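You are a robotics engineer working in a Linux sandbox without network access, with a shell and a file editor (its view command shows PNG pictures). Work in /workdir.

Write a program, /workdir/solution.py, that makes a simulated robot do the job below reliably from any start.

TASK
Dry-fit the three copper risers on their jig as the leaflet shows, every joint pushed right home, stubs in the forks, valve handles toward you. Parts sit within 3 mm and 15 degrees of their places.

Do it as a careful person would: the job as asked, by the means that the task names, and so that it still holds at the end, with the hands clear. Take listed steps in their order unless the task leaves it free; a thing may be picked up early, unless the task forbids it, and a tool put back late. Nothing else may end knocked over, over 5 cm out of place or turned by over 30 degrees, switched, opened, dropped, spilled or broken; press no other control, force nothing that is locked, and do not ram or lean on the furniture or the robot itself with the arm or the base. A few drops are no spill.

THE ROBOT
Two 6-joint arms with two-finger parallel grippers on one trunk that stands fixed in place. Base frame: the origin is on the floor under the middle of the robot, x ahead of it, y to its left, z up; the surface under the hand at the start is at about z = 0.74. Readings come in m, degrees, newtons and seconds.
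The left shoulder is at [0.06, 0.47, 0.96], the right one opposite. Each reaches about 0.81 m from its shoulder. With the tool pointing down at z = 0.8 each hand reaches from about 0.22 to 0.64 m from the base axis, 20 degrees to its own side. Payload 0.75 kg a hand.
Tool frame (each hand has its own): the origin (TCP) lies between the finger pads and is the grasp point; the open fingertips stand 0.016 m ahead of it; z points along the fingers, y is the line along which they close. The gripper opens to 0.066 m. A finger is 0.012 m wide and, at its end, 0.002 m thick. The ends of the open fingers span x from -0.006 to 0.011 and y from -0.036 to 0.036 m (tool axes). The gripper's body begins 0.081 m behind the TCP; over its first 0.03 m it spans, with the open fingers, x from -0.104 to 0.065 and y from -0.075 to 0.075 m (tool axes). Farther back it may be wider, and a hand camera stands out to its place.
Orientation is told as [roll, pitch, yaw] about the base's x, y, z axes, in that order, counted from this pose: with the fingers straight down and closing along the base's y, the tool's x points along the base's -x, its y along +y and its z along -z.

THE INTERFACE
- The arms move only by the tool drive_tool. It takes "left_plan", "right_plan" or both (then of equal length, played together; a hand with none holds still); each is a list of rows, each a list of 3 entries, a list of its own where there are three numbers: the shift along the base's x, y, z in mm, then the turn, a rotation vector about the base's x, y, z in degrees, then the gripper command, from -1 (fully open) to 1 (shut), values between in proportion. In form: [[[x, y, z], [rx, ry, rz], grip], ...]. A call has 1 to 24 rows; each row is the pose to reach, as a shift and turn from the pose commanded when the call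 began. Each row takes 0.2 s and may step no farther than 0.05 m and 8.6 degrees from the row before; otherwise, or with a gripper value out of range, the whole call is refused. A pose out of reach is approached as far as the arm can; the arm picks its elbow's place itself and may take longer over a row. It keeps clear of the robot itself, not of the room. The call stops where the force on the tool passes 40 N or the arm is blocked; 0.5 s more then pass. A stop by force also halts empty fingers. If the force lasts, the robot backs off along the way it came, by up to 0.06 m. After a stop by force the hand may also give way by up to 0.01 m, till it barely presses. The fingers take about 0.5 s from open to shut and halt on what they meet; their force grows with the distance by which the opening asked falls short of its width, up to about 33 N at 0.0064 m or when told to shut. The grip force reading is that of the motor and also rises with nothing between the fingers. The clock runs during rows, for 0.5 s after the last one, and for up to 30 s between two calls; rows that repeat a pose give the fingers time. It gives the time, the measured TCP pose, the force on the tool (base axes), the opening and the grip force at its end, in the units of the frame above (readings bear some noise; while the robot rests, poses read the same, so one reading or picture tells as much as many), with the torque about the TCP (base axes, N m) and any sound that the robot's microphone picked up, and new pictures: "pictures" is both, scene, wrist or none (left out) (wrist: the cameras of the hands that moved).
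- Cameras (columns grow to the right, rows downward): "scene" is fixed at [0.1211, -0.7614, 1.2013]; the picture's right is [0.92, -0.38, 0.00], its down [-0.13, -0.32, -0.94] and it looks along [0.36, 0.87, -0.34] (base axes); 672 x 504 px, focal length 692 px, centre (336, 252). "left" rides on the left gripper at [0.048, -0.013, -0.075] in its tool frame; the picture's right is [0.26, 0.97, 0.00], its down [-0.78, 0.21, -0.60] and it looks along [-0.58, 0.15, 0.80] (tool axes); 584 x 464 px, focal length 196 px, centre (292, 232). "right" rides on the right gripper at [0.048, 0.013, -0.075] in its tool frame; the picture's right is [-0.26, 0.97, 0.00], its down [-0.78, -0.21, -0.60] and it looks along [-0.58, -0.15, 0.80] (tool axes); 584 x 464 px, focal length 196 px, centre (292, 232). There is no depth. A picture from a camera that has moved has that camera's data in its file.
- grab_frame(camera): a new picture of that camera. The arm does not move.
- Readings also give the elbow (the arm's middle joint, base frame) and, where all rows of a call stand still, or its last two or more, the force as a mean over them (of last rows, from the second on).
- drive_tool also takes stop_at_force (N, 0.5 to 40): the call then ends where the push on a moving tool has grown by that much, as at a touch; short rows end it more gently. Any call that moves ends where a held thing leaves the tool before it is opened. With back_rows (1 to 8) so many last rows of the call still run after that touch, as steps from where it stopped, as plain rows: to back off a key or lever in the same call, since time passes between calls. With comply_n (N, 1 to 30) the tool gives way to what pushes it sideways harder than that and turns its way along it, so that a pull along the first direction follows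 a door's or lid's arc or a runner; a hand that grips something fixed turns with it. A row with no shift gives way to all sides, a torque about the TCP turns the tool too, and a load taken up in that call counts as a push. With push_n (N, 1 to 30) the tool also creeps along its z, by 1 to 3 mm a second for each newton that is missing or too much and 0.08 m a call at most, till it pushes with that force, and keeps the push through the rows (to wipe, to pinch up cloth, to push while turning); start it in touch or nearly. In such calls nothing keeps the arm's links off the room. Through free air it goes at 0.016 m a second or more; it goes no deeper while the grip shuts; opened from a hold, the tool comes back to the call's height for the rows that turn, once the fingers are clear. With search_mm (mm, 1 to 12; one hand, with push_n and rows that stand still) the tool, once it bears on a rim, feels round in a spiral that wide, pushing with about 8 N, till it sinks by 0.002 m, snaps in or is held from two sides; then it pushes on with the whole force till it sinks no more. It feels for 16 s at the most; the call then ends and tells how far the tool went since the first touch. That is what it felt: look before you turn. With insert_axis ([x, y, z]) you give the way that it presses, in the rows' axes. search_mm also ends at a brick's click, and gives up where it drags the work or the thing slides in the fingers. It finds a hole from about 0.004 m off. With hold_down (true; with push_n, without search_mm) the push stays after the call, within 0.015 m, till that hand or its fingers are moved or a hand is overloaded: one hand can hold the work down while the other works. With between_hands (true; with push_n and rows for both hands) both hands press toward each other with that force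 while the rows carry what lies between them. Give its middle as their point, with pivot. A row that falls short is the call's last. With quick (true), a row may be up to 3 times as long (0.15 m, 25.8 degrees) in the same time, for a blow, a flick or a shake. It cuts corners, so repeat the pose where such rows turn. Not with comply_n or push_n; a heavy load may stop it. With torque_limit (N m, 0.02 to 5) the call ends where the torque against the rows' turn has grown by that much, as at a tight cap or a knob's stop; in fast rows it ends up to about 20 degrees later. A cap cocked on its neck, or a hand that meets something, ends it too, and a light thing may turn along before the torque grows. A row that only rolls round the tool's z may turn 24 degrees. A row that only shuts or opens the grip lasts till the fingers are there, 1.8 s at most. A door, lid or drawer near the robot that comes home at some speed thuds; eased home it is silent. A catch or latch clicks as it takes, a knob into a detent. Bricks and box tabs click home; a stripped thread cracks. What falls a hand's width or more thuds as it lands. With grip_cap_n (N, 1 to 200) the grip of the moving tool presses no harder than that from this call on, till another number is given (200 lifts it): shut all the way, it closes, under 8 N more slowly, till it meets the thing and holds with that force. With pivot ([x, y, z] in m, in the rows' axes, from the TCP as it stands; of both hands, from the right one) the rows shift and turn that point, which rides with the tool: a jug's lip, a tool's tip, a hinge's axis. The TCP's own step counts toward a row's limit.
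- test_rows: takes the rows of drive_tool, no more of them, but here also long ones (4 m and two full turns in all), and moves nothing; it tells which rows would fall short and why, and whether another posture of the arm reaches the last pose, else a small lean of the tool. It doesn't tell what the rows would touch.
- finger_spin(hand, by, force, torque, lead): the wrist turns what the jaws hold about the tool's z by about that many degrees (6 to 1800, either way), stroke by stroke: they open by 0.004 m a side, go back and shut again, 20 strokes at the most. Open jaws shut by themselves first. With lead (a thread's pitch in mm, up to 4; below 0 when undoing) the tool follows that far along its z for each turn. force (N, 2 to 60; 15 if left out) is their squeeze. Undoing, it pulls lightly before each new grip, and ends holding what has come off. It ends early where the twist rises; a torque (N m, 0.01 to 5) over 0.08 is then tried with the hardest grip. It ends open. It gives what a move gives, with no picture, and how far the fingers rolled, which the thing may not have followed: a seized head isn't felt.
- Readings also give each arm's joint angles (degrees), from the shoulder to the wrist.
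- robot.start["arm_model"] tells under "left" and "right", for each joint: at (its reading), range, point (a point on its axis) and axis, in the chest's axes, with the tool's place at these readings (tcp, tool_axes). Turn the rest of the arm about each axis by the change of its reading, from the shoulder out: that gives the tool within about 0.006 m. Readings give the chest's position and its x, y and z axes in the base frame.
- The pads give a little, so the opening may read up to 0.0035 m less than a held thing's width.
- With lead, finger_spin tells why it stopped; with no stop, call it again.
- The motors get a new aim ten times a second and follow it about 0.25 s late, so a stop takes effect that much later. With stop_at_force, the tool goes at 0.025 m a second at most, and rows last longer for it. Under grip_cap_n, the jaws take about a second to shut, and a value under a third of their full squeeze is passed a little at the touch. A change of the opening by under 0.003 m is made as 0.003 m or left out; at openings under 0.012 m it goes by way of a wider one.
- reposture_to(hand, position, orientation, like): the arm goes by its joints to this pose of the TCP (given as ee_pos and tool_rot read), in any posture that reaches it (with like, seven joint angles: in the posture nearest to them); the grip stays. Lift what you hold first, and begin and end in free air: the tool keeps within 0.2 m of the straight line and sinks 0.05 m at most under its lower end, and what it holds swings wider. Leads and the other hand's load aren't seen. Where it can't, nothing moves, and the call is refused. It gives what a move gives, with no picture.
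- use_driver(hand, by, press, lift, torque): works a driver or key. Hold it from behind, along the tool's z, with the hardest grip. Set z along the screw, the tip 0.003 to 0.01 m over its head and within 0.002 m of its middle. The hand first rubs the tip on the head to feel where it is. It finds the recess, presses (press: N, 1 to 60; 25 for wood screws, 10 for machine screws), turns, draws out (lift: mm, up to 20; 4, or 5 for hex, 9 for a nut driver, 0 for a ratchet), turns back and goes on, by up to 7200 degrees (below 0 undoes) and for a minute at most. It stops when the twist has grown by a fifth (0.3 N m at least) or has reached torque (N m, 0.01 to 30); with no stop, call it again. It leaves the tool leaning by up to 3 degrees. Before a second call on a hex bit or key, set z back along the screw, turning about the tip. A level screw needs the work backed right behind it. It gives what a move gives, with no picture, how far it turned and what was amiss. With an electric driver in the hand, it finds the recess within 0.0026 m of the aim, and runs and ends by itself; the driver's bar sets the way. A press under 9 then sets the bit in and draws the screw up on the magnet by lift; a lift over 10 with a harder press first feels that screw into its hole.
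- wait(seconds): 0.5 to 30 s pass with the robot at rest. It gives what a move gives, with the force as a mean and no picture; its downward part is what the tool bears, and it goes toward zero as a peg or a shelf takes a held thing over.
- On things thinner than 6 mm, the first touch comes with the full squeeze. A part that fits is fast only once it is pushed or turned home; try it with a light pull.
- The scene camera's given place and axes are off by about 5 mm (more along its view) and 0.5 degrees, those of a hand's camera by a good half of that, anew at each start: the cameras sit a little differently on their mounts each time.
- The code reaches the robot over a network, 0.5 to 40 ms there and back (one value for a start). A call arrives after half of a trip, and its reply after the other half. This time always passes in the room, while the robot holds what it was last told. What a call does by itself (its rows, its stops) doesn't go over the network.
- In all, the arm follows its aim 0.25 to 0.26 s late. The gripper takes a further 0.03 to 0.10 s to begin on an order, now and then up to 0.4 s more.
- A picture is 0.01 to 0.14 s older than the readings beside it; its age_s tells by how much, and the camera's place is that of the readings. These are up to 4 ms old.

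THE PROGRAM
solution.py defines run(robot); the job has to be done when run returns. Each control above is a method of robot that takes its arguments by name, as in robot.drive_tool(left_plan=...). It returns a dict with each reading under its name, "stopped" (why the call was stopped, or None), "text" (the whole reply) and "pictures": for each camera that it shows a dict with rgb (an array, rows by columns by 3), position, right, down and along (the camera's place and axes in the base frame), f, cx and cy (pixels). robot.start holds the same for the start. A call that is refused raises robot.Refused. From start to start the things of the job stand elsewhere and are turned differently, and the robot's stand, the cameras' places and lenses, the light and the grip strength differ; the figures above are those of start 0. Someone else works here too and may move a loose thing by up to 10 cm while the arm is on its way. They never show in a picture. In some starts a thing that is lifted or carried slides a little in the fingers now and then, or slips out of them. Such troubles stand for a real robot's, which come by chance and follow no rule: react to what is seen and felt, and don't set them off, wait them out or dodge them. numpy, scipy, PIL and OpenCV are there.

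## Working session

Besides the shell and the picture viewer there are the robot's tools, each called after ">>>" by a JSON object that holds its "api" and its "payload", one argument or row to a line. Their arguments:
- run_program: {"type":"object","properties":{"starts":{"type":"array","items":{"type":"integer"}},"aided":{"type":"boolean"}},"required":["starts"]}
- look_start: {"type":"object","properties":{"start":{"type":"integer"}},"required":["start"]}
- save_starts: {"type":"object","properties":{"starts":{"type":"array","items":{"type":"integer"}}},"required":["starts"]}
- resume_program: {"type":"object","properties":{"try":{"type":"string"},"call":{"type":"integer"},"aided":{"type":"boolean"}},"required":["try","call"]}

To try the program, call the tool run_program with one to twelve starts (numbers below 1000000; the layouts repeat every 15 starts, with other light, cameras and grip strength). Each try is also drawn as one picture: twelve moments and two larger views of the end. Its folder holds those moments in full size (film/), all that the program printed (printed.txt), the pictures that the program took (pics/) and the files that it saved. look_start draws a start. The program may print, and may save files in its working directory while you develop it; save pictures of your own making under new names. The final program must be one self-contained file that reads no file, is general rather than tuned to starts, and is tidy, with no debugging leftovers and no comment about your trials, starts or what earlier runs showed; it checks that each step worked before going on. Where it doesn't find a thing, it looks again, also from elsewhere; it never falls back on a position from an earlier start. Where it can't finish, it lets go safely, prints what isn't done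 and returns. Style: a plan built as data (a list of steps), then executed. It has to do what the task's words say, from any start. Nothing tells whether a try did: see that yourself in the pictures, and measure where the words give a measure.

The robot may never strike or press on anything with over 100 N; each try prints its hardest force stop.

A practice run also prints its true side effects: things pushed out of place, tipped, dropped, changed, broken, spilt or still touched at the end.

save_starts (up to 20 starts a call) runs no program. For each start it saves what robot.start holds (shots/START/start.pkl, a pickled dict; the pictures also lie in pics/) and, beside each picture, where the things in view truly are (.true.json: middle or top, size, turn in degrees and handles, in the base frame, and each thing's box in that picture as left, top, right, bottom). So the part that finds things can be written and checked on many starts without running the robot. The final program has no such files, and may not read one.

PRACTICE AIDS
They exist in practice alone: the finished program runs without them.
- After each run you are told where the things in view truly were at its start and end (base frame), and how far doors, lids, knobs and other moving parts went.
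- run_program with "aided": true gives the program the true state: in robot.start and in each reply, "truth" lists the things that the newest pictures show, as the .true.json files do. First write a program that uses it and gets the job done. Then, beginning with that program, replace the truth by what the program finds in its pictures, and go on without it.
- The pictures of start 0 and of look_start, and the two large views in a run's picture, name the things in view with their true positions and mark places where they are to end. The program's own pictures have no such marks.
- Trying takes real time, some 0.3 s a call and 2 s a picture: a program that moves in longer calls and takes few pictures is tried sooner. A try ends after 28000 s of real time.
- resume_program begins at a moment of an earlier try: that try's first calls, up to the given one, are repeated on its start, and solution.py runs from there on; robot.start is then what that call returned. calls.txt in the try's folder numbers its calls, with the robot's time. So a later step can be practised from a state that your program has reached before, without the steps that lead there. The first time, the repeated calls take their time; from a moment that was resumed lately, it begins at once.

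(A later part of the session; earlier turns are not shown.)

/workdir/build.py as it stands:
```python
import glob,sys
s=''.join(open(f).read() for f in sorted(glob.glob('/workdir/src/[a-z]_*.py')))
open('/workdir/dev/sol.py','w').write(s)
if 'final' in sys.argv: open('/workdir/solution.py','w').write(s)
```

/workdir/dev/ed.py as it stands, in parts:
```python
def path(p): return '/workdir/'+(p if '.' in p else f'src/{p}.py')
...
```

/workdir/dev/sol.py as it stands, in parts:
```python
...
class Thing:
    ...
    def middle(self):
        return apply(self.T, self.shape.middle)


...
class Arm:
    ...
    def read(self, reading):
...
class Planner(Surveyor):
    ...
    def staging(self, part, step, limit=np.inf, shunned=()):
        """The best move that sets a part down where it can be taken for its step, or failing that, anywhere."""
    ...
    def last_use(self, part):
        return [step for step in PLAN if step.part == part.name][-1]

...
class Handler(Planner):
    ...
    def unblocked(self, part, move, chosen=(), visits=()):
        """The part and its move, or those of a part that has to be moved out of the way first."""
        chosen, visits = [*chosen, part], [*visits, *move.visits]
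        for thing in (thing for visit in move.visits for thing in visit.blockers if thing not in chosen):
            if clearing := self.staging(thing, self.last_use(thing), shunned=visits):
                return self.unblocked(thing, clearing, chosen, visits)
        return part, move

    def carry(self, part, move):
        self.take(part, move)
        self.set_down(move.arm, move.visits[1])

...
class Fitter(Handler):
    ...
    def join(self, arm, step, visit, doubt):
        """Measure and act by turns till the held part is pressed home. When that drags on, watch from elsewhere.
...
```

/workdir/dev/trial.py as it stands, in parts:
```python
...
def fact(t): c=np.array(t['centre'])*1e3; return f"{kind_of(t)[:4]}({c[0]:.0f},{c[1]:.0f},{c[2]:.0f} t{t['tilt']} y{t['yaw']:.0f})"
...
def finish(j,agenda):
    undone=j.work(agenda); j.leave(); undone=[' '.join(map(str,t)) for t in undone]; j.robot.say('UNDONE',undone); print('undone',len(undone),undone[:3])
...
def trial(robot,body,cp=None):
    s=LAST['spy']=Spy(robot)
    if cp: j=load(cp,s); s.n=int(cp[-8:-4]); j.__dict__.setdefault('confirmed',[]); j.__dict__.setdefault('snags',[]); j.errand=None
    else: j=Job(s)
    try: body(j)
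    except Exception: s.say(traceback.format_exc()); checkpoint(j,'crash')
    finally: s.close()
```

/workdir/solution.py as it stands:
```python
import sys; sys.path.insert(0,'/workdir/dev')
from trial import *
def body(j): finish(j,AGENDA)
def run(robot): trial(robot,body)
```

```bash
cd /workdir && python3 build.py && (OMP_NUM_THREADS=1 timeout 400 python3 tmp/p2.py 4 > tmp/g4.txt 2>&1 & OMP_NUM_THREADS=1 timeout 400 python3 tmp/p2.py 5 > tmp/g5.txt 2>&1; wait); grep -v "watch\|  q " tmp/g4.txt | cut -c1-230 | head -60; grep -v "watch\|  q " tmp/g5.txt | cut -c1-230 | head -60
```

```text
LAYOUT 4 [0.6 0. ]
    take long tube@[66, -170] R c12.9 hold[0, 0, 47] d12 az22/t25/r89 > az-80/t0/r-0 STAGE[-270, -70, -10]
    take long tube@[-270, -70] R c6.6 hold[0, 0, 68] d12 az100/t30/r-180 > az58/t60/r-0
  room 25.1s
    take medium tube@[-137, 173] L c14.0 hold[0, 0, 59] d12 az0/t40/r179 > az-60/t40/r180
   cold medium tube 15.0s
    take medium tube@[-88, 219] L c5.4 hold[0, 0, 52] d8 az-0/t50/r-1 > az-78/t50/r-0
   hot medium tube 6.9s
    take medium tube@[-41, 172] L c3.7 hold[0, 0, 38] d2 az-90/t30/r-0 > az-60/t30/r-0 STAGE[-260, -130, 15]
    take medium tube@[-260, -130] R c3.5 hold[0, 0, 31] d8 az141/t60/r0 > az78/t60/r0
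   return medium tube 5.5s
    take tee@[-238, -207] R c6.4 hold[0, 0, 6] d12 az-111/t31/r-179 > az90/t60/r0 STAGE[-250, 70, 7]
    take tee@[-250, 70] R c4.9 hold[0, 0, 44] d2 az30/t50/r-0 > az30/t50/r-0
   cold tee 4.0s
    take tee@[-223, 171] L c5.8 hold[0, 0, 44] d12 az112/t20/r-180 > az-90/t70/r-0
   hot tee 1.0s
    take elbow@[-132, 0] R c10.2 hold[0, 0, 7] d12 az4/t21/r178 > az-139/t20/r-180 STAGE[-250, -190, -10]
    take elbow@[-250, -190] R c8.6 hold[-22, 0, 28] d12 az131/t20/r-179 > az70/t90/r-90
   return elbow 1.7s
  room2 2.4s
    take long tube@[-260, -20] R c7.4 hold[0, 0, 61] d12 az100/t40/r-180 > az7/t40/r-171
   cold long tube 2.4s
    take long tube@[-188, -110] L c6.1 hold[0, 0, 61] d12 az-81/t31/r-180 > az0/t30/r180
   hot long tube 1.9s
    take long tube@[-137, -186] R c9.7 hold[0, 0, 89] d12 az-87/t11/r-0 > az30/t11/r30
   return long tube 2.1s
    take cap@[-282, 131] L c4.8 hold[0, 0, 11] d12 az-140/t50/r0 > az-14/t41/r161
   cold cap 2.0s
    take cap@[-179, 14] L c4.3 hold[0, 0, 11] d12 az0/t50/r-0 > az-7/t40/r170
   hot cap 1.6s
    take cap@[-110, -85] R c4.3 hold[0, 0, 11] d12 az0/t50/r-0 > az7/t40/r-171
   return cap 1.8s
    take short tube@[-56, 273] L c3.8 hold[0, 0, 32] d8 az50/t51/r-0 > az-30/t50/r-0
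   cold short tube 2.5s
    take short tube@[-161, 352] L c6.2 hold[0, 0, 39] d12 az11/t50/r1 > az-54/t50/r-0
   hot short tube 3.8s
    take blue valve@[-182, 92] L c5.8 hold[0, 0, 20] d2 az56/t10/r2 > az-139/t10/r1 STAGE[-220, 60, 7]
    take blue valve@[-220, 60] L c5.5 hold[0, 0, 20] d8 az25/t50/r-0 > az-15/t50/r-0
   cold blue valve 1.5s
    take red valve@[59, -194] R c5.4 hold[0, 0, 43] d12 az76/t40/r-0 > az10/t40/r-0 STAGE[-220, 60, 7]
    take red valve@[-220, 60] L c3.5 hold[0, 0, 20] d2 az25/t50/r-0 > az-15/t50/r-0
   hot red valve 2.0s
    take arrester@[-187, 290] L c3.2 hold[0, 0, 33] d2 az40/t60/r-0 > az-24/t60/r-0
   cold arrester 1.0s
    take arrester@[-83, 132] L c3.0 hold[0, 0, 33] d2 az-70/t50/r-1 > az-42/t50/r-0
   hot arrester 7.3s
DONE 4 cpu 91 sim 878 {(28, True): 90, 't': 20.133840814000067, (28, False): 1, (15, False): 2, (8, True): 1}
LAYOUT 5 [0.65 0.06]
  room 12.0s
    take medium tube@[-40, 173] L c11.7 hold[0, 0, 59] d12 az11/t50/r-180 > az-65/t50/r-180
   cold medium tube 9.5s
    take medium tube@[-136, 173] L c4.7 hold[0, 0, 38] d12 az40/t60/r-1 > az-71/t60/r0
   hot medium tube 5.1s
    take medium tube@[-89, 219] L c8.2 hold[0, 0, 31] d2 az10/t51/r-1 > az-19/t50/r0 STAGE[-270, -110, 15]
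    take medium tube@[-270, -110] R c8.2 hold[0, 0, 59] d12 az90/t70/r-0 > az66/t70/r-0
   return medium tube 5.4s
    take tee@[-233, -181] R c7.3 hold[0, 0, 6] d12 az-91/t21/r-178 > az70/t70/r-0 STAGE[-270, -110, 7]
    take tee@[-270, -110] L c4.6 hold[0, 0, 44] d8 az-34/t60/r0 > az-14/t60/r0
   cold tee 4.9s
    take short tube@[-225, 180] L c2.9 hold[0, 0, 25] d2 az11/t20/r0 > az1/t20/r-0 STAGE[-150, 70, 4]
    take tee@[-224, 79] L c6.8 hold[0, 0, 44] d12 az-50/t20/r-178 > az70/t70/r-0 STAGE[-250, 190, 7]
    take tee@[-250, 190] L c4.9 hold[0, 0, 44] d2 az-49/t40/r0 > az-29/t40/r0
   hot tee 4.7s
    take elbow@[-166, 4] R c16.1 hold[0, 0, 7] d12 az35/t21/r-2 > az40/t20/r-1 STAGE[-260, -150, -10]
    take elbow@[-260, -150] R c13.5 hold[-22, 0, 28] d12 az-49/t30/r-179 > az61/t90/r-90
   return elbow 2.2s
  room2 5.2s
    take long tube@[-120, -192] R c8.0 hold[0, 0, 54] d12 az-3/t10/r86 > az-39/t0/r-180 STAGE[-260, -150, -10]
    take long tube@[-260, -150] L c7.2 hold[0, 0, 61] d12 az-39/t30/r-180 > az-10/t31/r168
   cold long tube 6.3s
    take long tube@[-55, -190] R c7.5 hold[0, 0, 89] d12 az-0/t15/r-91 > az-39/t0/r0 STAGE[-260, -150, -10]
    take long tube@[-260, -150] L c6.0 hold[0, 0, 61] d12 az-39/t30/r-180 > az1/t30/r180
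   hot long tube 5.3s
    take long tube@[32, -216] R c15.4 hold[0, 0, 89] d12 az17/t22/r-64 > az-59/t10/r0 STAGE[-260, -150, -10]
    take long tube@[-260, -150] R c7.6 hold[0, 0, 54] d12 az-59/t40/r-180 > az8/t41/r-171
   return long tube 2.9s
    take cap@[-200, -91] L c5.9 hold[0, 0, 11] d12 az-99/t30/r1 > az-3/t61/r173
   cold cap 1.7s
    take cap@[-127, 259] L c6.3 hold[0, 0, 11] d12 az89/t20/r-1 > az1/t70/r180
   hot cap 1.8s
    take cap@[-223, -236] R c4.8 hold[0, 0, 11] d12 az-49/t50/r0 > az14/t42/r-162
   return cap 1.7s
    take short tube@[-181, 279] L c3.3 hold[0, 0, 32] d2 az80/t60/r-1 > az-53/t60/r0
   cold short tube 1.5s
    take short tube@[-150, 70] L c2.8 hold[0, 0, 32] d2 az11/t60/r-0 > az-53/t60/r0
   hot short tube 1.5s
    take blue valve@[-249, -26] L c5.2 hold[0, 0, 20] d8 az-119/t50/r0 > az-14/t50/r0
   cold blue valve 1.5s
    take red valve@[-166, -149] R c3.7 hold[0, 0, 20] d2 az78/t29/r1 > az80/t30/r-1 STAGE[-240, 20, 6]
    take red valve@[-240, 20] L c3.5 hold[0, 0, 20] d2 az-114/t50/r0 > az-14/t50/r0
   hot red valve 1.7s
    take arrester@[-257, 286] L c3.3 hold[0, 0, 33] d2 az60/t60/r-0 > az-17/t60/r0
   cold arrester 1.2s
    take arrester@[68, 194] L c3.3 hold[0, 0, 33] d2 az0/t50/r-0 > az-23/t50/r0
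   hot arrester 4.2s
DONE 5 cpu 80 sim 905 {(28, True): 93, 't': 17.870302824999975, (28, False): 1, (15, True): 1}
```

```bash
cd /workdir && cat > solution.py <<'E'
import sys; sys.path.insert(0,'/workdir/dev')
from trial import *
def far(j):
    part=max((p for p in j.loose if p.name=='long tube'),key=lambda p:p.middle[0])
    if part.middle[0]>0.55:
        mv=j.staging(part,j.last_use(part)); j.carry(*j.unblocked(part,mv)); return [('far',)]
Job.far=far; TRIES['far']=5
def body(j): finish(j,[("survey",),("tow",),("far",)])
def run(robot): trial(robot,body)
E
```

```text
(no output)
```

>>> {"api": "run_program", "payload": {
  "starts": [4,5,9,19],
  "aided": true
}}

```text
start 4: the program ran to its end; ended at 245 s after 99 calls; force stops 0; side effects: rs long1 is still touched; picture: runs/046_start4/film.png
truly, at the start (base frame, m): medium cut tube middle [0.458, 0.172, 0.778], turned 90.0 degrees; medium cut tube middle [0.506, 0.218, 0.778], turned 90.0 degrees; medium cut tube middle [0.554, 0.172, 0.778], turned 90.0 degrees; bright copper tee middle [0.372, 0.17, 0.749], turned -159.0 degrees; bright copper tee middle [0.358, -0.206, 0.749], turned 157.0 degrees; bright copper elbow middle [0.463, -0.001, 0.749], turned 140.0 degrees; long cut tube middle [0.662, -0.17, 0.748], turned 22.0 degrees; bright end cap middle [0.485, -0.085, 0.747], turned 32.0 degrees; long cut tube middle [0.407, -0.109, 0.748], turned 9.0 degrees; bright end cap middle [0.314, 0.13, 0.747], turned -131.0 degrees; long cut tube middle [0.458, -0.186, 0.748], turned 3.0 degrees; bright end cap middle [0.416, 0.014, 0.747], turned 6.0 degrees; short cut tube middle [0.434, 0.35, 0.762], turned 41.0 degrees; short cut tube middle [0.539, 0.273, 0.762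], turned 80.0 degrees; red-handled ball valve middle [0.651, -0.033, 0.765], turned 15.0 degrees; water hammer arrester middle [0.408, 0.289, 0.78], turned -55.0 degrees
truly, at the end (base frame, m): medium cut tube middle [0.458, 0.172, 0.778], turned 90.0 degrees; medium cut tube middle [0.506, 0.218, 0.778], turned 90.0 degrees; medium cut tube middle [0.554, 0.172, 0.778], turned 90.0 degrees; bright copper tee middle [0.372, 0.17, 0.749], turned -159.0 degrees; bright copper tee middle [0.358, -0.206, 0.749], turned 157.0 degrees; bright copper elbow middle [0.463, -0.001, 0.749], turned 140.0 degrees; long cut tube middle [0.649, -0.025, 0.852], turned 31.0 degrees; bright end cap middle [0.485, -0.085, 0.747], turned 32.0 degrees; long cut tube middle [0.407, -0.109, 0.748], turned 9.0 degrees; bright end cap middle [0.314, 0.13, 0.747], turned -131.0 degrees; long cut tube middle [0.458, -0.186, 0.748], turned 3.0 degrees; bright end cap middle [0.416, 0.014, 0.747], turned 6.0 degrees; short cut tube middle [0.434, 0.35, 0.762], turned 41.0 degrees; short cut tube middle [0.539, 0.273, 0.762], turned 80.0 degrees; red-handled ball valve middle [0.651, -0.033, 0.765], turned 15.0 degrees; water hammer arrester middle [0.408, 0.289, 0.78], turned -55.0 degrees

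start 5: the program ran to its end; ended at 243 s after 99 calls; force stops 0; side effects: none; picture: runs/046_start5/film.png
truly, at the start (base frame, m): medium cut tube middle [0.508, 0.222, 0.778], turned 90.0 degrees; medium cut tube middle [0.556, 0.268, 0.778], turned 90.0 degrees; medium cut tube middle [0.604, 0.222, 0.778], turned 90.0 degrees; bright copper tee middle [0.422, 0.128, 0.749], turned -142.0 degrees; bright copper tee middle [0.413, -0.131, 0.749], turned 177.0 degrees; bright copper elbow middle [0.478, 0.053, 0.749], turned 171.0 degrees; long cut tube middle [0.677, -0.165, 0.748], turned -11.0 degrees; bright end cap middle [0.517, 0.306, 0.747], turned 143.0 degrees; long cut tube middle [0.59, -0.14, 0.754], turned 0.0 degrees; bright end cap middle [0.423, -0.186, 0.747], turned -78.0 degrees; long cut tube middle [0.526, -0.142, 0.754], turned 14.0 degrees; bright end cap middle [0.445, -0.041, 0.747], turned -143.0 degrees; short cut tube middle [0.463, 0.326, 0.762], turned -16.0 degrees; short cut tube middle [0.42, 0.228, 0.762], turned -154.0 degrees; red-handled ball valve middle [0.479, -0.098, 0.765], turned 167.0 degrees; water hammer arrester middle [0.388, 0.335, 0.78], turned 104.0 degrees
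truly, at the end (base frame, m): medium cut tube middle [0.508, 0.222, 0.778], turned 90.0 degrees; medium cut tube middle [0.556, 0.268, 0.778], turned 90.0 degrees; medium cut tube middle [0.604, 0.222, 0.778], turned 90.0 degrees; bright copper tee middle [0.422, 0.128, 0.749], turned -142.0 degrees; bright copper tee middle [0.413, -0.131, 0.749], turned 177.0 degrees; bright copper elbow middle [0.478, 0.053, 0.749], turned 171.0 degrees; long cut tube middle [0.379, -0.054, 0.748], turned -109.0 degrees; bright end cap middle [0.517, 0.306, 0.747], turned 143.0 degrees; long cut tube middle [0.496, -0.018, 0.748], turned 70.0 degrees; bright end cap middle [0.423, -0.186, 0.747], turned -78.0 degrees; long cut tube middle [0.526, -0.142, 0.754], turned 14.0 degrees; bright end cap middle [0.445, -0.041, 0.747], turned -143.0 degrees; short cut tube middle [0.463, 0.326, 0.762], turned -16.0 degrees; short cut tube middle [0.42, 0.228, 0.762], turned -154.0 degrees; red-handled ball valve middle [0.479, -0.098, 0.765], turned 167.0 degrees; water hammer arrester middle [0.388, 0.335, 0.78], turned 104.0 degrees
undone 0 []

start 9: the program ran to its end; ended at 229 s after 95 calls; force stops 0; side effects: none; picture: runs/046_start9/film.png
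truly, at the start (base frame, m): medium cut tube middle [0.508, 0.122, 0.778], turned 90.0 degrees; medium cut tube middle [0.556, 0.168, 0.778], turned 90.0 degrees; medium cut tube middle [0.604, 0.122, 0.778], turned 90.0 degrees; bright copper tee middle [0.409, 0.108, 0.749], turned -176.0 degrees; bright copper tee middle [0.386, -0.23, 0.749], turned 149.0 degrees; bright copper elbow middle [0.513, -0.026, 0.749], turned 132.0 degrees; long cut tube middle [0.69, -0.271, 0.748], turned -11.0 degrees; bright end cap middle [0.411, 0.164, 0.747], turned 102.0 degrees; long cut tube middle [0.613, -0.246, 0.754], turned 178.0 degrees; bright end cap middle [0.368, 0.183, 0.747], turned -126.0 degrees; long cut tube middle [0.493, -0.235, 0.748], turned -5.0 degrees; bright end cap middle [0.431, -0.104, 0.747], turned -177.0 degrees; short cut tube middle [0.436, -0.161, 0.762], turned -41.0 degrees; short cut tube middle [0.537, -0.106, 0.762], turned -9.0 degrees; red-handled ball valve middle [0.471, -0.259, 0.765], turned 176.0 degrees; water hammer arrester middle [0.539, 0.038, 0.78], turned 40.0 degrees
truly, at the end (base frame, m): medium cut tube middle [0.508, 0.122, 0.778], turned 90.0 degrees; medium cut tube middle [0.556, 0.168, 0.778], turned 90.0 degrees; medium cut tube middle [0.604, 0.122, 0.778], turned 90.0 degrees; bright copper tee middle [0.409, 0.108, 0.749], turned -176.0 degrees; bright copper tee middle [0.386, -0.23, 0.749], turned 149.0 degrees; bright copper elbow middle [0.513, -0.026, 0.749], turned 132.0 degrees; long cut tube middle [0.374, -0.062, 0.748], turned 50.0 degrees; bright end cap middle [0.411, 0.164, 0.747], turned 102.0 degrees; long cut tube middle [0.379, -0.149, 0.748], turned 30.0 degrees; bright end cap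 middle [0.368, 0.183, 0.747], turned -126.0 degrees; long cut tube middle [0.493, -0.235, 0.748], turned -5.0 degrees; bright end cap middle [0.431, -0.104, 0.747], turned -177.0 degrees; short cut tube middle [0.436, -0.161, 0.762], turned -41.0 degrees; short cut tube middle [0.537, -0.106, 0.762], turned -9.0 degrees; red-handled ball valve middle [0.471, -0.259, 0.765], turned 176.0 degrees; water hammer arrester middle [0.539, 0.038, 0.78], turned 40.0 degrees
undone 0 []

start 19: the program ran to its end; ended at 239 s after 95 calls; force stops 0; side effects: rs long1 is still touched; picture: runs/046_start19/film.png
truly, at the start (base frame, m): medium cut tube middle [0.458, 0.172, 0.778], turned 90.0 degrees; medium cut tube middle [0.506, 0.218, 0.778], turned 90.0 degrees; medium cut tube middle [0.554, 0.172, 0.778], turned 90.0 degrees; bright copper tee middle [0.372, 0.17, 0.749], turned -159.0 degrees; bright copper tee middle [0.358, -0.206, 0.749], turned 157.0 degrees; bright copper elbow middle [0.463, -0.001, 0.749], turned 140.0 degrees; long cut tube middle [0.662, -0.17, 0.748], turned 22.0 degrees; bright end cap middle [0.485, -0.085, 0.747], turned 32.0 degrees; long cut tube middle [0.407, -0.11, 0.748], turned 9.0 degrees; bright end cap middle [0.315, 0.13, 0.747], turned -131.0 degrees; long cut tube middle [0.458, -0.186, 0.748], turned 3.0 degrees; bright end cap middle [0.416, 0.014, 0.747], turned 6.0 degrees; short cut tube middle [0.434, 0.35, 0.762], turned 41.0 degrees; short cut tube middle [0.539, 0.273, 0.762], turned 80.0 degrees; red-handled ball valve middle [0.651, -0.034, 0.765], turned 15.0 degrees; water hammer arrester middle [0.409, 0.289, 0.78], turned -55.0 degrees
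truly, at the end (base frame, m): medium cut tube middle [0.506, 0.218, 0.778], turned 90.0 degrees; medium cut tube middle [0.554, 0.172, 0.778], turned 90.0 degrees; bright copper tee middle [0.358, -0.206, 0.749], turned 157.0 degrees; bright copper elbow middle [0.463, -0.001, 0.749], turned 140.0 degrees; long cut tube middle [0.649, -0.026, 0.85], turned 83.0 degrees; bright end cap middle [0.485, -0.085, 0.747], turned 32.0 degrees; long cut tube middle [0.407, -0.11, 0.748], turned 9.0 degrees; long cut tube middle [0.458, -0.186, 0.748], turned 3.0 degrees; bright end cap middle [0.416, 0.014, 0.747], turned 6.0 degrees; short cut tube middle [0.434, 0.35, 0.762], turned 41.0 degrees; red-handled ball valve middle [0.651, -0.034, 0.765], turned 15.0 degrees; water hammer arrester middle [0.409, 0.289, 0.78], turned -55.0 degrees; blue-handled ball valve middle [0.413, 0.092, 0.765], turned 143.0 degrees; water hammer arrester middle [0.512, 0.132, 0.78], turned 5.0 degrees; riser leaflet middle [0.824, 0.081, 0.873], turned -95.0 degrees; swivel spout middle [0.549, 0.33, 0.791], turned -90.0 degrees
```

```bash
cd /workdir && cut -c1-260 runs/046_start4/exp.txt | tail -50; cut -c1-200 runs/046_start5/exp.txt | tail -15;  cut -c1-200 runs/046_start9/exp.txt | tail -15
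```

```text
[70 170s] search done, missing [] ['long[417, -107, 744]', 'cap[495, -81, 744]', 'long[469, -183, 744]', 'long[674, -166, 743]', 'tee[368, -204, 745]', 'cap[322, 133, 744]', 'elbo[472, 3, 744]', 'cap[425, 17, 744]', 'tee[380, 173, 744]', 'medi[466, 176, 772]',
[70 170s] == survey jig [604.66   3.93 753.36] missing [] clock 167 cpu 16 mem 445
[70 180s] take long tube@[68, -170] R c14.2 hold[0, 0, 47] d12 az22/t30/r89 > az-80/t0/r-0 STAGE[-270, -70, -10]
[73 193s]   sight True 0.88 [-1.1  0.4 -0.6] [ 0.  0. -0.] [ 672.6 -165.5  743.3] long(662,-170,748 t90 y22)
[80 207s]   width 0.0147
[86 223s]   set down
[86 231s] take long tube@[-269, -69] R c6.6 hold[0, 0, 68] d12 az100/t30/r-180 > az62/t61/r0
[89 240s]   sight True 0.79 [ 0.1  0.8 -0.4] [0. 0. 0.] [336.4 -65.9 743.9] long(328,-69,748 t90 y-170)
[93 247s]   width 0.0147
[97 265s]   watch d172 axis50 own87
[99 267s] Traceback (most recent call last):
  File "/workdir/dev/trial.py", line 73, in trial
    try: body(j)
         ~~~~^^^
  File "solution.py", line 8, in body
    def body(j): finish(j,[("survey",),("tow",),("far",)])
                 ~~~~~~^^^^^^^^^^^^^^^^^^^^^^^^^^^^^^^^^^^
  File "/workdir/dev/trial.py", line 67, in finish
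    undone=j.work(agenda); j.leave(); undone=[' '.join(map(str,t)) for t in undone]; j.robot.say('UNDONE',undone); print('undone',len(undone),undone[:3])
  File "/workdir/dev/sol.py", line 2199, in work
    agenda[:1], trouble = getattr(self, action)(*steps) or [], None
                          ~~~~~~~~~~~~~~~~~~~~~^^^^^^^^
  File "/workdir/dev/sol.py", line 2110, in tow
    if self.join(arm, step, visit, 1.5) != "outside":
       ~~~~~~~~~^^^^^^^^^^^^^^^^^^^^^^^
  File "/workdir/dev/sol.py", line 1954, in join
    seat = self.measure(arm, step, visit.pose, doubt)
  File "/workdir/dev/trial.py", line 20, in g
    if after: after(j,r,*a,**k)
              ~~~~~^^^^^^^^^^^^
  File "/workdir/dev/trial.py", line 40, in m_after
    j.robot.say('  meas',None if x is None else f'{(x[:3,3]/MM).round(1)} tilt {angle_between(x[:3,2],Z)/DEG:.0f}',sh(),'bias',b.round(1),'slip',(s[:3]/MM).round(1),(s[3:]/DEG).round(),off(j,(step.riser,step.base)),facts(j,step.riser))
                                                                                                                                                                                                                       ~~~~~^^^^^^^^^^^^^^
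  File "/workdir/dev/trial.py", line 7, in facts
    p=j.places[riser,'flange'][:3,3]
      ~~~~~~~~^^^^^^^^^^^^^^^^
KeyError: ('bench', 'flange')

[99 267s] == crash clock 245 cpu 35 mem 445
[68 167s] search done, missing [] ['long[683, -159, 751]', 'elbo[482, 59, 749]', 'cap[449, -36, 748]', 'cap[428, -182, 748]', 'tee[417, -127, 748]', 'tee[424, 133, 749]', 'arre[389, 340, 780]', 'cap[5
[68 167s] == survey jig [648.89  56.8  759.61] missing [] clock 166 cpu 16 mem 451
[68 171s] take long tube@[31, -217] R c15.5 hold[0, 0, 89] d12 az17/t22/r-64 > az-19/t10/r0 STAGE[-270, -110, -10]
[71 180s]   sight True 0.79 [ 0.2 -0.4 -1.1] [ 0. -0. -0.] [ 682.5 -159.8  749.5] long(677,-165,748 t90 y-11)
[76 191s]   width 0.0146
[82 211s]   set down
[82 212s] take long tube@[-56, -191] R c12.6 hold[0, 0, 89] d12 az-3/t15/r87 > az68/t10/r-92 STAGE[-150, -70, -10]
[85 219s]   sight True 0.68 [-0.9  0.4  0.7] [0. 0. 0.] [ 594.7 -134.2  756.1] long(590,-140,754 t90 y0)
[90 229s]   width 0.0146
[97 253s]   set down
[97 253s] RECOVER None None
[97 253s] == recovered, missing [] clock 237 cpu 22 mem 451
[99 257s] UNDONE []
[67 147s] search done, missing [] ['long[687, -279, 750]', 'cap[369, 179, 748]', 'cap[429, -109, 749]', 'tee[382, -234, 749]', 'cap[413, 160, 748]', 'shor[433, -166, 762]', 'tee[410, 103, 749]', 'blue
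[67 147s] == survey jig [644.52 -56.95 759.52] missing [] clock 156 cpu 15 mem 439
[67 156s] take long tube@[45, -221] R c9.0 hold[0, 0, 89] d12 az-13/t15/r89 > az-41/t0/r-180 STAGE[-270, -10, -10]
[70 166s]   sight True 0.80 [0.6 0.5 0. ] [ 0. -0. -0.] [ 687.7 -278.2  750.5] long(690,-271,748 t90 y-11)
[73 173s]   width 0.0146
[80 197s]   set down
[80 199s] take long tube@[-32, -197] R c6.7 hold[0, 0, 12] d12 az-6/t10/r-94 > az-61/t0/r-0 STAGE[-270, -100, -10]
[83 207s]   sight True 0.68 [-0.9  1.9 -0.9] [ 1. -0.  0.] [ 609.5 -251.6  755.2] long(613,-246,754 t90 y178)
[87 215s]   width 0.0146
[94 236s]   set down
[94 236s] RECOVER None None
[94 236s] == recovered, missing [] clock 224 cpu 23 mem 439
[95 240s] UNDONE []
```

View /workdir/runs/046_start4/film.png

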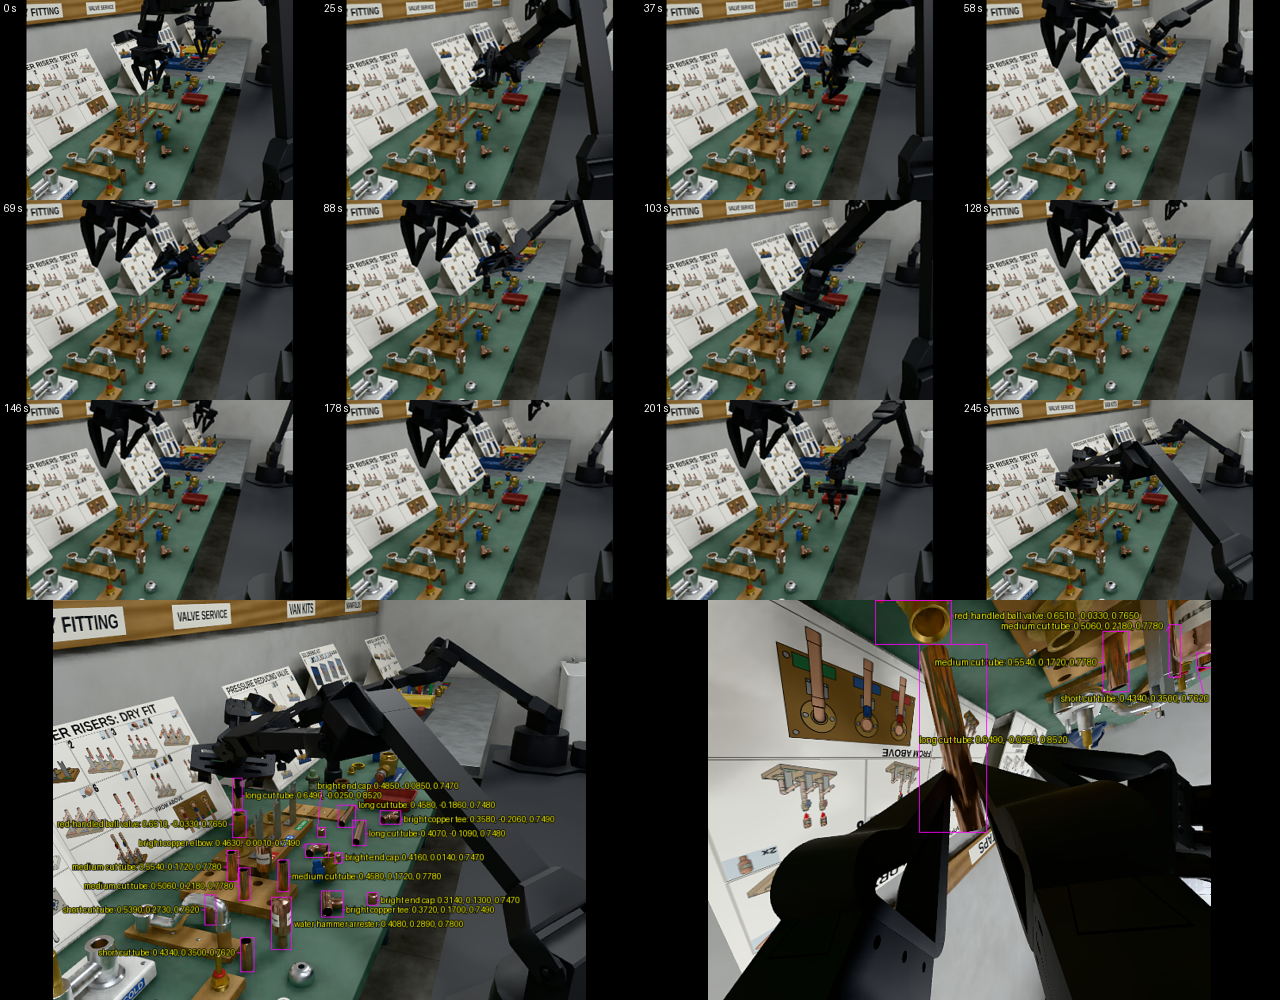

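```bash
cd /workdir && python3 - <<'E'
s=open('dev/trial.py').read()
s=s.replace("""    p=j.places[riser,'flange'][:3,3]
""","""    if riser=='bench': return ' '.join(fact(t) for t in j.robot.seen if 'red-' in t['name'] or t['centre'][2]>.8 and 'long' in t['name'])
    p=j.places[riser,'flange'][:3,3]
""")
open('dev/trial.py','w').write(s)
E
cat > solution.py <<'E'
import sys; sys.path.insert(0,'/workdir/dev')
from trial import *
def body(j): finish(j,[("tow",)])
def run(robot): trial(robot,body,'/workdir/runs/046_start4/cp0070.pkl')
E
sed -n 68,73p runs/046_start4/calls.txt | cut -c1-150; cat dev/rig.py | head -60
```

```text
68 154.4 s drive_tool
69 154.4 s grab_frame
70 166.8 s drive_tool
71 177.8 s drive_tool
72 182.9 s drive_tool
73 182.9 s grab_frame
import pickle,sys,time,traceback,os
import numpy as np, cv2
import sol
from sol import *
np.set_printoptions(suppress=True,linewidth=220,precision=2)
SHAPES={**KINDS,**{k:v for k,v in vars(sol).items() if isinstance(v,Shape)},**{f'n{i}':v for i,v in enumerate(NEIGHBOURS)},'f0':FINGERS[0],'f1':FINGERS[1]}
NAMES={id(v):k for k,v in SHAPES.items()}
def dump(o,f):
    class P(pickle.Pickler):
        def persistent_id(s,x): return 'robot' if isinstance(x,Spy) else NAMES.get(id(x))
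    with open(f,'wb') as h: P(h).dump(o)
def load(f,robot=None):
    class U(pickle.Unpickler):
        def persistent_load(s,k): return robot if k=='robot' else SHAPES.get(k,PLINTH)
    with open(f,'rb') as h: o=U(h).load()
    for x in (o if isinstance(o,tuple) else [o]):
        if isinstance(x,Body): x.robot=robot; x.__dict__.setdefault('snags',[]); x.__dict__.setdefault('vanished',[]); [(a.__dict__.setdefault('gauge',.02),a.__dict__.setdefault('journeys',20)) for a in x.arms]; x.__dict__.setdefault('errand',None)
    return o
def _state(v): return {k:x for k,x in v.__dict__.items() if k not in('tones','unscreened','colours')}
Thing.landmark=property(lambda t:t.name in('jig','flange'),lambda t,v:None)
View.__getstate__=_state
class Spy:
    "logs every call"
    def __init__(s,robot):
        s.robot=robot; s.Refused=robot.Refused; s.start=robot.start; s.t0=time.time()
        s.n=0; s.last=s.start; s.seen=s.start.get('truth',[]); s.out=open('exp.txt','w'); s.log=[]
    def __getattr__(s,name):
        def call(**k):
            r=getattr(s.robot,name)(**k); s.n+=1; s.seen=r.get('truth') or s.seen
            s.log.append((name,k,{a:b for a,b in r.items() if a!='pictures'}))
            if 'left_ee_pos' in r: s.last=r
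            snd=[l for l in r['text'].split('\n') if any(w in l for w in ('sound','click','thud','heard','stopped','reach','left the'))]
            if snd: s.say('   !!',snd)
            return r
        return call
    def say(s,*a): print(f'[{s.n} {time.time()-s.t0:.0f}s]',*a,file=s.out,flush=True)
    def truth(s,name,p):
        T=[t for t in s.seen if name in t['name']]
        if not T: return None
        t=min(T,key=lambda t:np.linalg.norm(np.array(t['centre'])-p)); return t['centre'],t['tilt'],t['yaw']
    def save(s,o,name): dump(o,f'{name}.pkl'); s.say('checkpoint',name)
    def close(s): pickle.dump(s.log,open('log.pkl','wb')); s.out.close()
def draw(v,things,scale=2,col=(0,255,255)):
    im=cv2.resize(v.rgb[...,::-1],None,fx=scale,fy=scale,interpolation=cv2.INTER_CUBIC)
    for t in things:
        e=(t.landmark or isinstance(t.shape,Kind)) and v.edges(t,things,1,1.5*MM)
        if e:
            for u in ((v.pixels(e[0])+.5)*scale).astype(int): im[u[1],u[0]]=col
    return im
def crop(v,things,P,size=130,scale=4):
    u=np.clip(v.pixels(P).astype(int)-size//2,0,[584-size,464-size])*scale
    return draw(v,things,scale)[u[1]:u[1]+size*scale,u[0]:u[0]+size*scale]
def sheet(ims,cols,out='/workdir/tmp/m.png',scale=1):
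    ims=list(ims)
    while len(ims)%cols: ims.append(np.zeros_like(ims[0]))
    cv2.imwrite(out,cv2.resize(np.vstack([np.hstack(ims[i:i+cols]) for i in range(0,len(ims),cols)]),None,fx=scale,fy=scale,interpolation=cv2.INTER_AREA))
def full(v,things,scale=1.3):
    im=cv2.resize(v.rgb[...,::-1],None,fx=scale,fy=scale,interpolation=cv2.INTER_CUBIC)
    for t in things:
        e=(t.landmark or isinstance(t.shape,Kind)) and v.edges(t,things,1,2.5*MM)
```

>>> {"api": "resume_program", "payload": {
  "try": "046_start4",
  "call": 70,
  "aided": true
}}

```text
start 4: the program ran to its end; ended at 320 s after 62 calls; force stops 0; side effects: none; picture: runs/047_start4/film.png
truly, at the start (base frame, m): medium cut tube middle [0.458, 0.172, 0.778], turned 90.0 degrees; medium cut tube middle [0.506, 0.218, 0.778], turned 90.0 degrees; medium cut tube middle [0.554, 0.172, 0.778], turned 90.0 degrees; bright copper tee middle [0.372, 0.17, 0.749], turned -159.0 degrees; bright copper tee middle [0.358, -0.206, 0.749], turned 157.0 degrees; bright copper elbow middle [0.463, -0.001, 0.749], turned 140.0 degrees; long cut tube middle [0.662, -0.17, 0.748], turned 22.0 degrees; bright end cap middle [0.485, -0.085, 0.747], turned 32.0 degrees; long cut tube middle [0.407, -0.109, 0.748], turned 9.0 degrees; bright end cap middle [0.314, 0.13, 0.747], turned -131.0 degrees; long cut tube middle [0.458, -0.186, 0.748], turned 3.0 degrees; bright end cap middle [0.416, 0.014, 0.747], turned 6.0 degrees; short cut tube middle [0.434, 0.35, 0.762], turned 41.0 degrees; short cut tube middle [0.539, 0.273, 0.762], turned 80.0 degrees; red-handled ball valve middle [0.651, -0.033, 0.765], turned 15.0 degrees; water hammer arrester middle [0.408, 0.289, 0.78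], turned -55.0 degrees
truly, at the end (base frame, m): medium cut tube middle [0.458, 0.172, 0.778], turned 90.0 degrees; medium cut tube middle [0.506, 0.218, 0.778], turned 90.0 degrees; medium cut tube middle [0.554, 0.172, 0.778], turned 90.0 degrees; bright copper tee middle [0.372, 0.17, 0.749], turned -159.0 degrees; bright copper tee middle [0.358, -0.206, 0.749], turned 157.0 degrees; bright copper elbow middle [0.463, -0.001, 0.749], turned 140.0 degrees; long cut tube middle [0.335, -0.021, 0.748], turned -169.0 degrees; bright end cap middle [0.485, -0.085, 0.747], turned 32.0 degrees; long cut tube middle [0.407, -0.109, 0.748], turned 9.0 degrees; bright end cap middle [0.314, 0.13, 0.747], turned -131.0 degrees; long cut tube middle [0.458, -0.186, 0.748], turned 3.0 degrees; bright end cap middle [0.416, 0.014, 0.747], turned 6.0 degrees; short cut tube middle [0.434, 0.35, 0.762], turned 41.0 degrees; short cut tube middle [0.539, 0.273, 0.762], turned 80.0 degrees; red-handled ball valve middle [0.656, -0.193, 0.765], turned 16.0 degrees; water hammer arrester middle [0.408, 0.289, 0.78], turned -55.0 degrees
undone 0 []
```

```bash
cd /workdir && cut -c1-260 runs/047_start4/exp.txt | tail -40; cat src/a_base.py | sed -n 1,170p
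```

```text
[70 10s] take long tube@[68, -170] R c14.2 hold[0, 0, 47] d12 az22/t30/r89 > az-80/t0/r-0 STAGE[-270, -70, -10]
[73 23s]   sight True 0.67 [-1.9 -0.7 -1. ] [-0. -0. -0.] [ 672.  -166.5  742.9] long(662,-170,748 t90 y22)
[78 33s]   width 0.0147
[84 52s]   set down
[84 59s] take long tube@[-270, -71] R c6.6 hold[0, 0, 68] d12 az100/t30/r-180 > az62/t61/r0
[87 67s]   sight True 0.82 [ 0.4  1.4 -0.3] [-0. -0. -0.] [335.5 -66.8 744. ] long(326,-69,748 t90 y-170)
[91 73s]   width 0.0147
[95 89s]   watch d174 axis51 own73
[97 90s]   meas [-0.6  2.2 25.3] tilt 1 0.66 0.55 bias [-1.   1.1 -0.1] slip [-0.1  1.3  1.2] [ 0. -0.  1.] red [0.3 -0.1 0.6|-0 0 2] long(648,-23,850 t179 y32) red (651,-33,765 t0 y15)
[98 93s]      hover [16.4  0.3]
[100 94s]   meas [ 0.3 -0.4 17.2] tilt 0 0.67 0.57 bias [-1.   1.6 -0.5] slip [-0.3  1.1  1.3] [ 1. -0.  1.] red [0.5 -0.1 0.3|-1 0 2] long(649,-24,841 t179 y32) red (651,-33,765 t0 y15)
[100 94s]      hover [17.2  0.5]
[101 97s]      push to 8.2 0.5N -> 9.6 aside 0.3 [0.1, 1.2, 1.7]
[103 99s]   meas [-1.3  1.5  8.9] tilt 0 0.68 0.60 bias [-0.7  1.4 -0.3] slip [-0.4  1.5  1.5] [ 0. -1.  2.] red [1.0 -0.5 0.5|0 1 2] long(649,-24,833 t179 y32) red (651,-34,765 t2 y15)
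[104 102s]      push to 1.0 2N -> 1.0 aside 1.4 [-1.6, -0.4, 3.9]
[105 105s]      push to -0.5 5N -> 1.2 aside 1.6 [-5.0, -2.5, 7.6]
[106 107s]      lay [0.1 0.1 1.2]
[108 109s]   meas [-1.4  1.3  0.5] tilt 0 0.64 0.56 bias [-0.7  1.4 -0.2] slip [-0.2  2.   1.2] [ 0. -0.  2.] red [1.1 -1.4 0.6|-0 0 2] long(648,-24,824 t179 y33) red (652,-35,765 t1 y15)
[114 134s] RECOVER a red valve is not where it was []
[121 147s]   set down
[132 169s] search done, missing [] ['long[417, -107, 744]', 'cap[495, -81, 744]', 'long[469, -183, 744]', 'long[344, -18, 744]', 'tee[368, -204, 745]', 'cap[322, 133, 744]', 'elbo[472, 3, 744]', 'cap[425, 17, 744]', 'tee[380, 173, 744]', 'medi[466, 176, 772]',
[132 169s] == recovered, missing [] clock 320 cpu 23 mem 237
[132 169s] RECOVER None None
[132 169s] == recovered, missing [] clock 320 cpu 23 mem 237
[132 169s] UNDONE []
"""Dry-fits the three copper risers on their jig.

Both hands first photograph the bench. The pictures calibrate the arms and give the places of the jig, the
leaflet and the parts. Then the steps in PLAN are done in turn: one hand brings a part to its joint, the other
hand's camera measures part and joint, and the part is eased in, pushed home and checked in new pictures.

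Lengths are in metres and angles in radians, except in the tables of shapes (mm) and where a name says degrees.
"""
import itertools
from collections import Counter, namedtuple
from contextlib import suppress
from functools import cache, cached_property

import cv2
import numpy as np
from scipy.linalg import block_diag
from scipy.ndimage import uniform_filter1d
from scipy.sparse.csgraph import dijkstra
from scipy.spatial import ConvexHull
from scipy.spatial.transform import Rotation

MM, DEG = 1e-3, np.pi / 180
X, Y, Z = np.eye(3)
RNG = np.random.default_rng(0)


class Trouble(Exception):
    """A step did not work out."""


class Missing(Trouble):
    """The map has no part of a kind that is needed."""


class NoWay(Trouble):
    """An arm finds no clear way to its goal."""


class Unjoined(Trouble):
    """A part has not entered its joint."""


class Lost(Trouble):
    """A part cannot be taken where the map has it."""

    def __init__(self, part, why="is not where it was"):
        super().__init__(f"a {part.name} {why}")
        self.part = part


# ---------------------------------------------------------------- frames

def norm(v):
    return np.linalg.norm(v, axis=-1)


def unit(v):
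    return v / np.maximum(norm(v), 1e-12)[..., None]


def turn(axis, angle):
    """Rotation matrices about a coordinate axis (0, 1 or 2)."""
    c, s = np.cos(angle), np.sin(angle)
    i, j = (axis + 1) % 3, (axis + 2) % 3
    R = np.zeros(np.shape(angle) + (3, 3))
    R[..., axis, axis], R[..., i, i], R[..., j, j], R[..., j, i], R[..., i, j] = 1, c, c, s, -s
    return R


def from_rotvec(w):
    return Rotation.from_rotvec(w).as_matrix()


def to_rotvec(R):
    return Rotation.from_matrix(R).as_rotvec()


def frame(R=np.eye(3), p=(0, 0, 0)):
    T = np.zeros(np.broadcast_shapes(np.shape(R)[:-2], np.shape(p)[:-1]) + (4, 4))
    T[..., :3, :3], T[..., :3, 3], T[..., 3, 3] = R, p, 1
    return T


def shift(p):
    return frame(p=p)


def inv(T):
    R = np.swapaxes(T[..., :3, :3], -1, -2)
    return frame(R, -(R @ T[..., :3, 3:])[..., 0])


def apply(T, points):
    return np.asarray(points) @ T[:3, :3].T + T[:3, 3]


def placed(T, points):
    """Points carried by frames, one frame to each point."""
    return (T[..., :3, :3] @ np.asarray(points)[..., None])[..., 0] + T[..., :3, 3]


def twisted(T, x):
    """T shifted by x[:3] and turned about its own origin by x[3:]."""
    return frame(from_rotvec(x[3:]) @ T[:3, :3], T[:3, 3] + x[:3])


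def twist_between(A, B):
    return np.r_[B[:3, 3] - A[:3, 3], to_rotvec(B[:3, :3] @ A[:3, :3].T)]


def angle_between(a, b):
    return np.arccos(np.clip((unit(a) * unit(b)).sum(-1), -1, 1))


def swing(a, b):
    """The least rotation that takes direction a to direction b."""
    return from_rotvec(unit(np.cross(a, b)) * angle_between(a, b)[..., None])


def grid(*axes):
    return [a.ravel() for a in np.meshgrid(*axes, indexing="ij")]


def leaning(azimuth, tilt, roll):
    """Tool axes that lean from straight down toward an azimuth. Roll 0 has the camera under the fingers."""
    return turn(2, azimuth) @ turn(1, -tilt) @ np.diag([-1.0, 1, -1]) @ turn(2, roll)


# ---------------------------------------------------------------- arm kinematics

UPPER, FORE, HAND, CRANK = np.hypot(0.3, 0.06), 0.3, 0.1997, np.arctan2(0.06, 0.3)
TOOL_AXES = turn(1, np.pi / 2)
LOWEST = np.radians([-120, -80, 20, -171, 12, -171])
HIGHEST = np.radians([120, 69.5, 165, 171, 120, 171])


def chain(shoulder, q):
    """Tool frame, and a point and the direction of each joint's axis."""
    q = np.moveaxis(q, -1, 0)
    waist = turn(2, q[0])
    elbow = shoulder + (waist @ turn(1, q[1] + CRANK))[..., 2] * UPPER
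    fore = waist @ turn(1, q[1] + q[2] - np.pi / 2) @ turn(0, q[3])
    wrist = elbow + fore[..., 0] * FORE
    hand = fore @ turn(1, q[4]) @ turn(0, q[5])
    base = shoulder + 0 * elbow
    points = np.stack([base, base, elbow, wrist, wrist, wrist], -2)
    axes = np.stack([waist[..., 2], waist[..., 1], waist[..., 1], fore[..., 0], fore[..., 1], hand[..., 0]], -2)
    return frame(hand @ TOOL_AXES, wrist + hand[..., 0] * HAND), points, axes


def inverse(shoulder, T):
    """Joint angles for tool frames, with the wrist bent the positive way; NaN out of reach."""
    w = T[..., :3, 3] - T[..., :3, 2] * HAND - shoulder
    cosine = (norm(w) ** 2 - UPPER ** 2 - FORE ** 2) / (2 * UPPER * FORE)
    bend = np.arccos(np.where(np.abs(cosine) < 1, cosine, np.nan))
    waist = np.arctan2(w[..., 1], w[..., 0])
    lift = np.arctan2(norm(w[..., :2]), w[..., 2]) - np.arctan2(FORE * np.sin(bend), UPPER + FORE * cosine)
    M = turn(1, np.pi / 2 - lift - bend) @ turn(2, -waist) @ T[..., :3, :3] @ TOOL_AXES.T
    return np.stack([waist, lift - CRANK, bend + CRANK, np.arctan2(M[..., 1, 0], -M[..., 2, 0]),
                     np.arccos(M[..., 0, 0].clip(-1, 1)), np.arctan2(M[..., 0, 1], M[..., 0, 2])], -1)


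def strain(q):
    """How awkward postures are: 0 well inside the joints' ranges, infinite outside."""
    room = np.nan_to_num(np.minimum(q - LOWEST, HIGHEST - q), nan=-1) / DEG
    cost = (np.clip(1 - room / [20, 15, 30, 15, 15, 15], 0, 1) ** 2).sum(-1)
    return np.where(room.min(-1) > 0, cost, np.inf)
```

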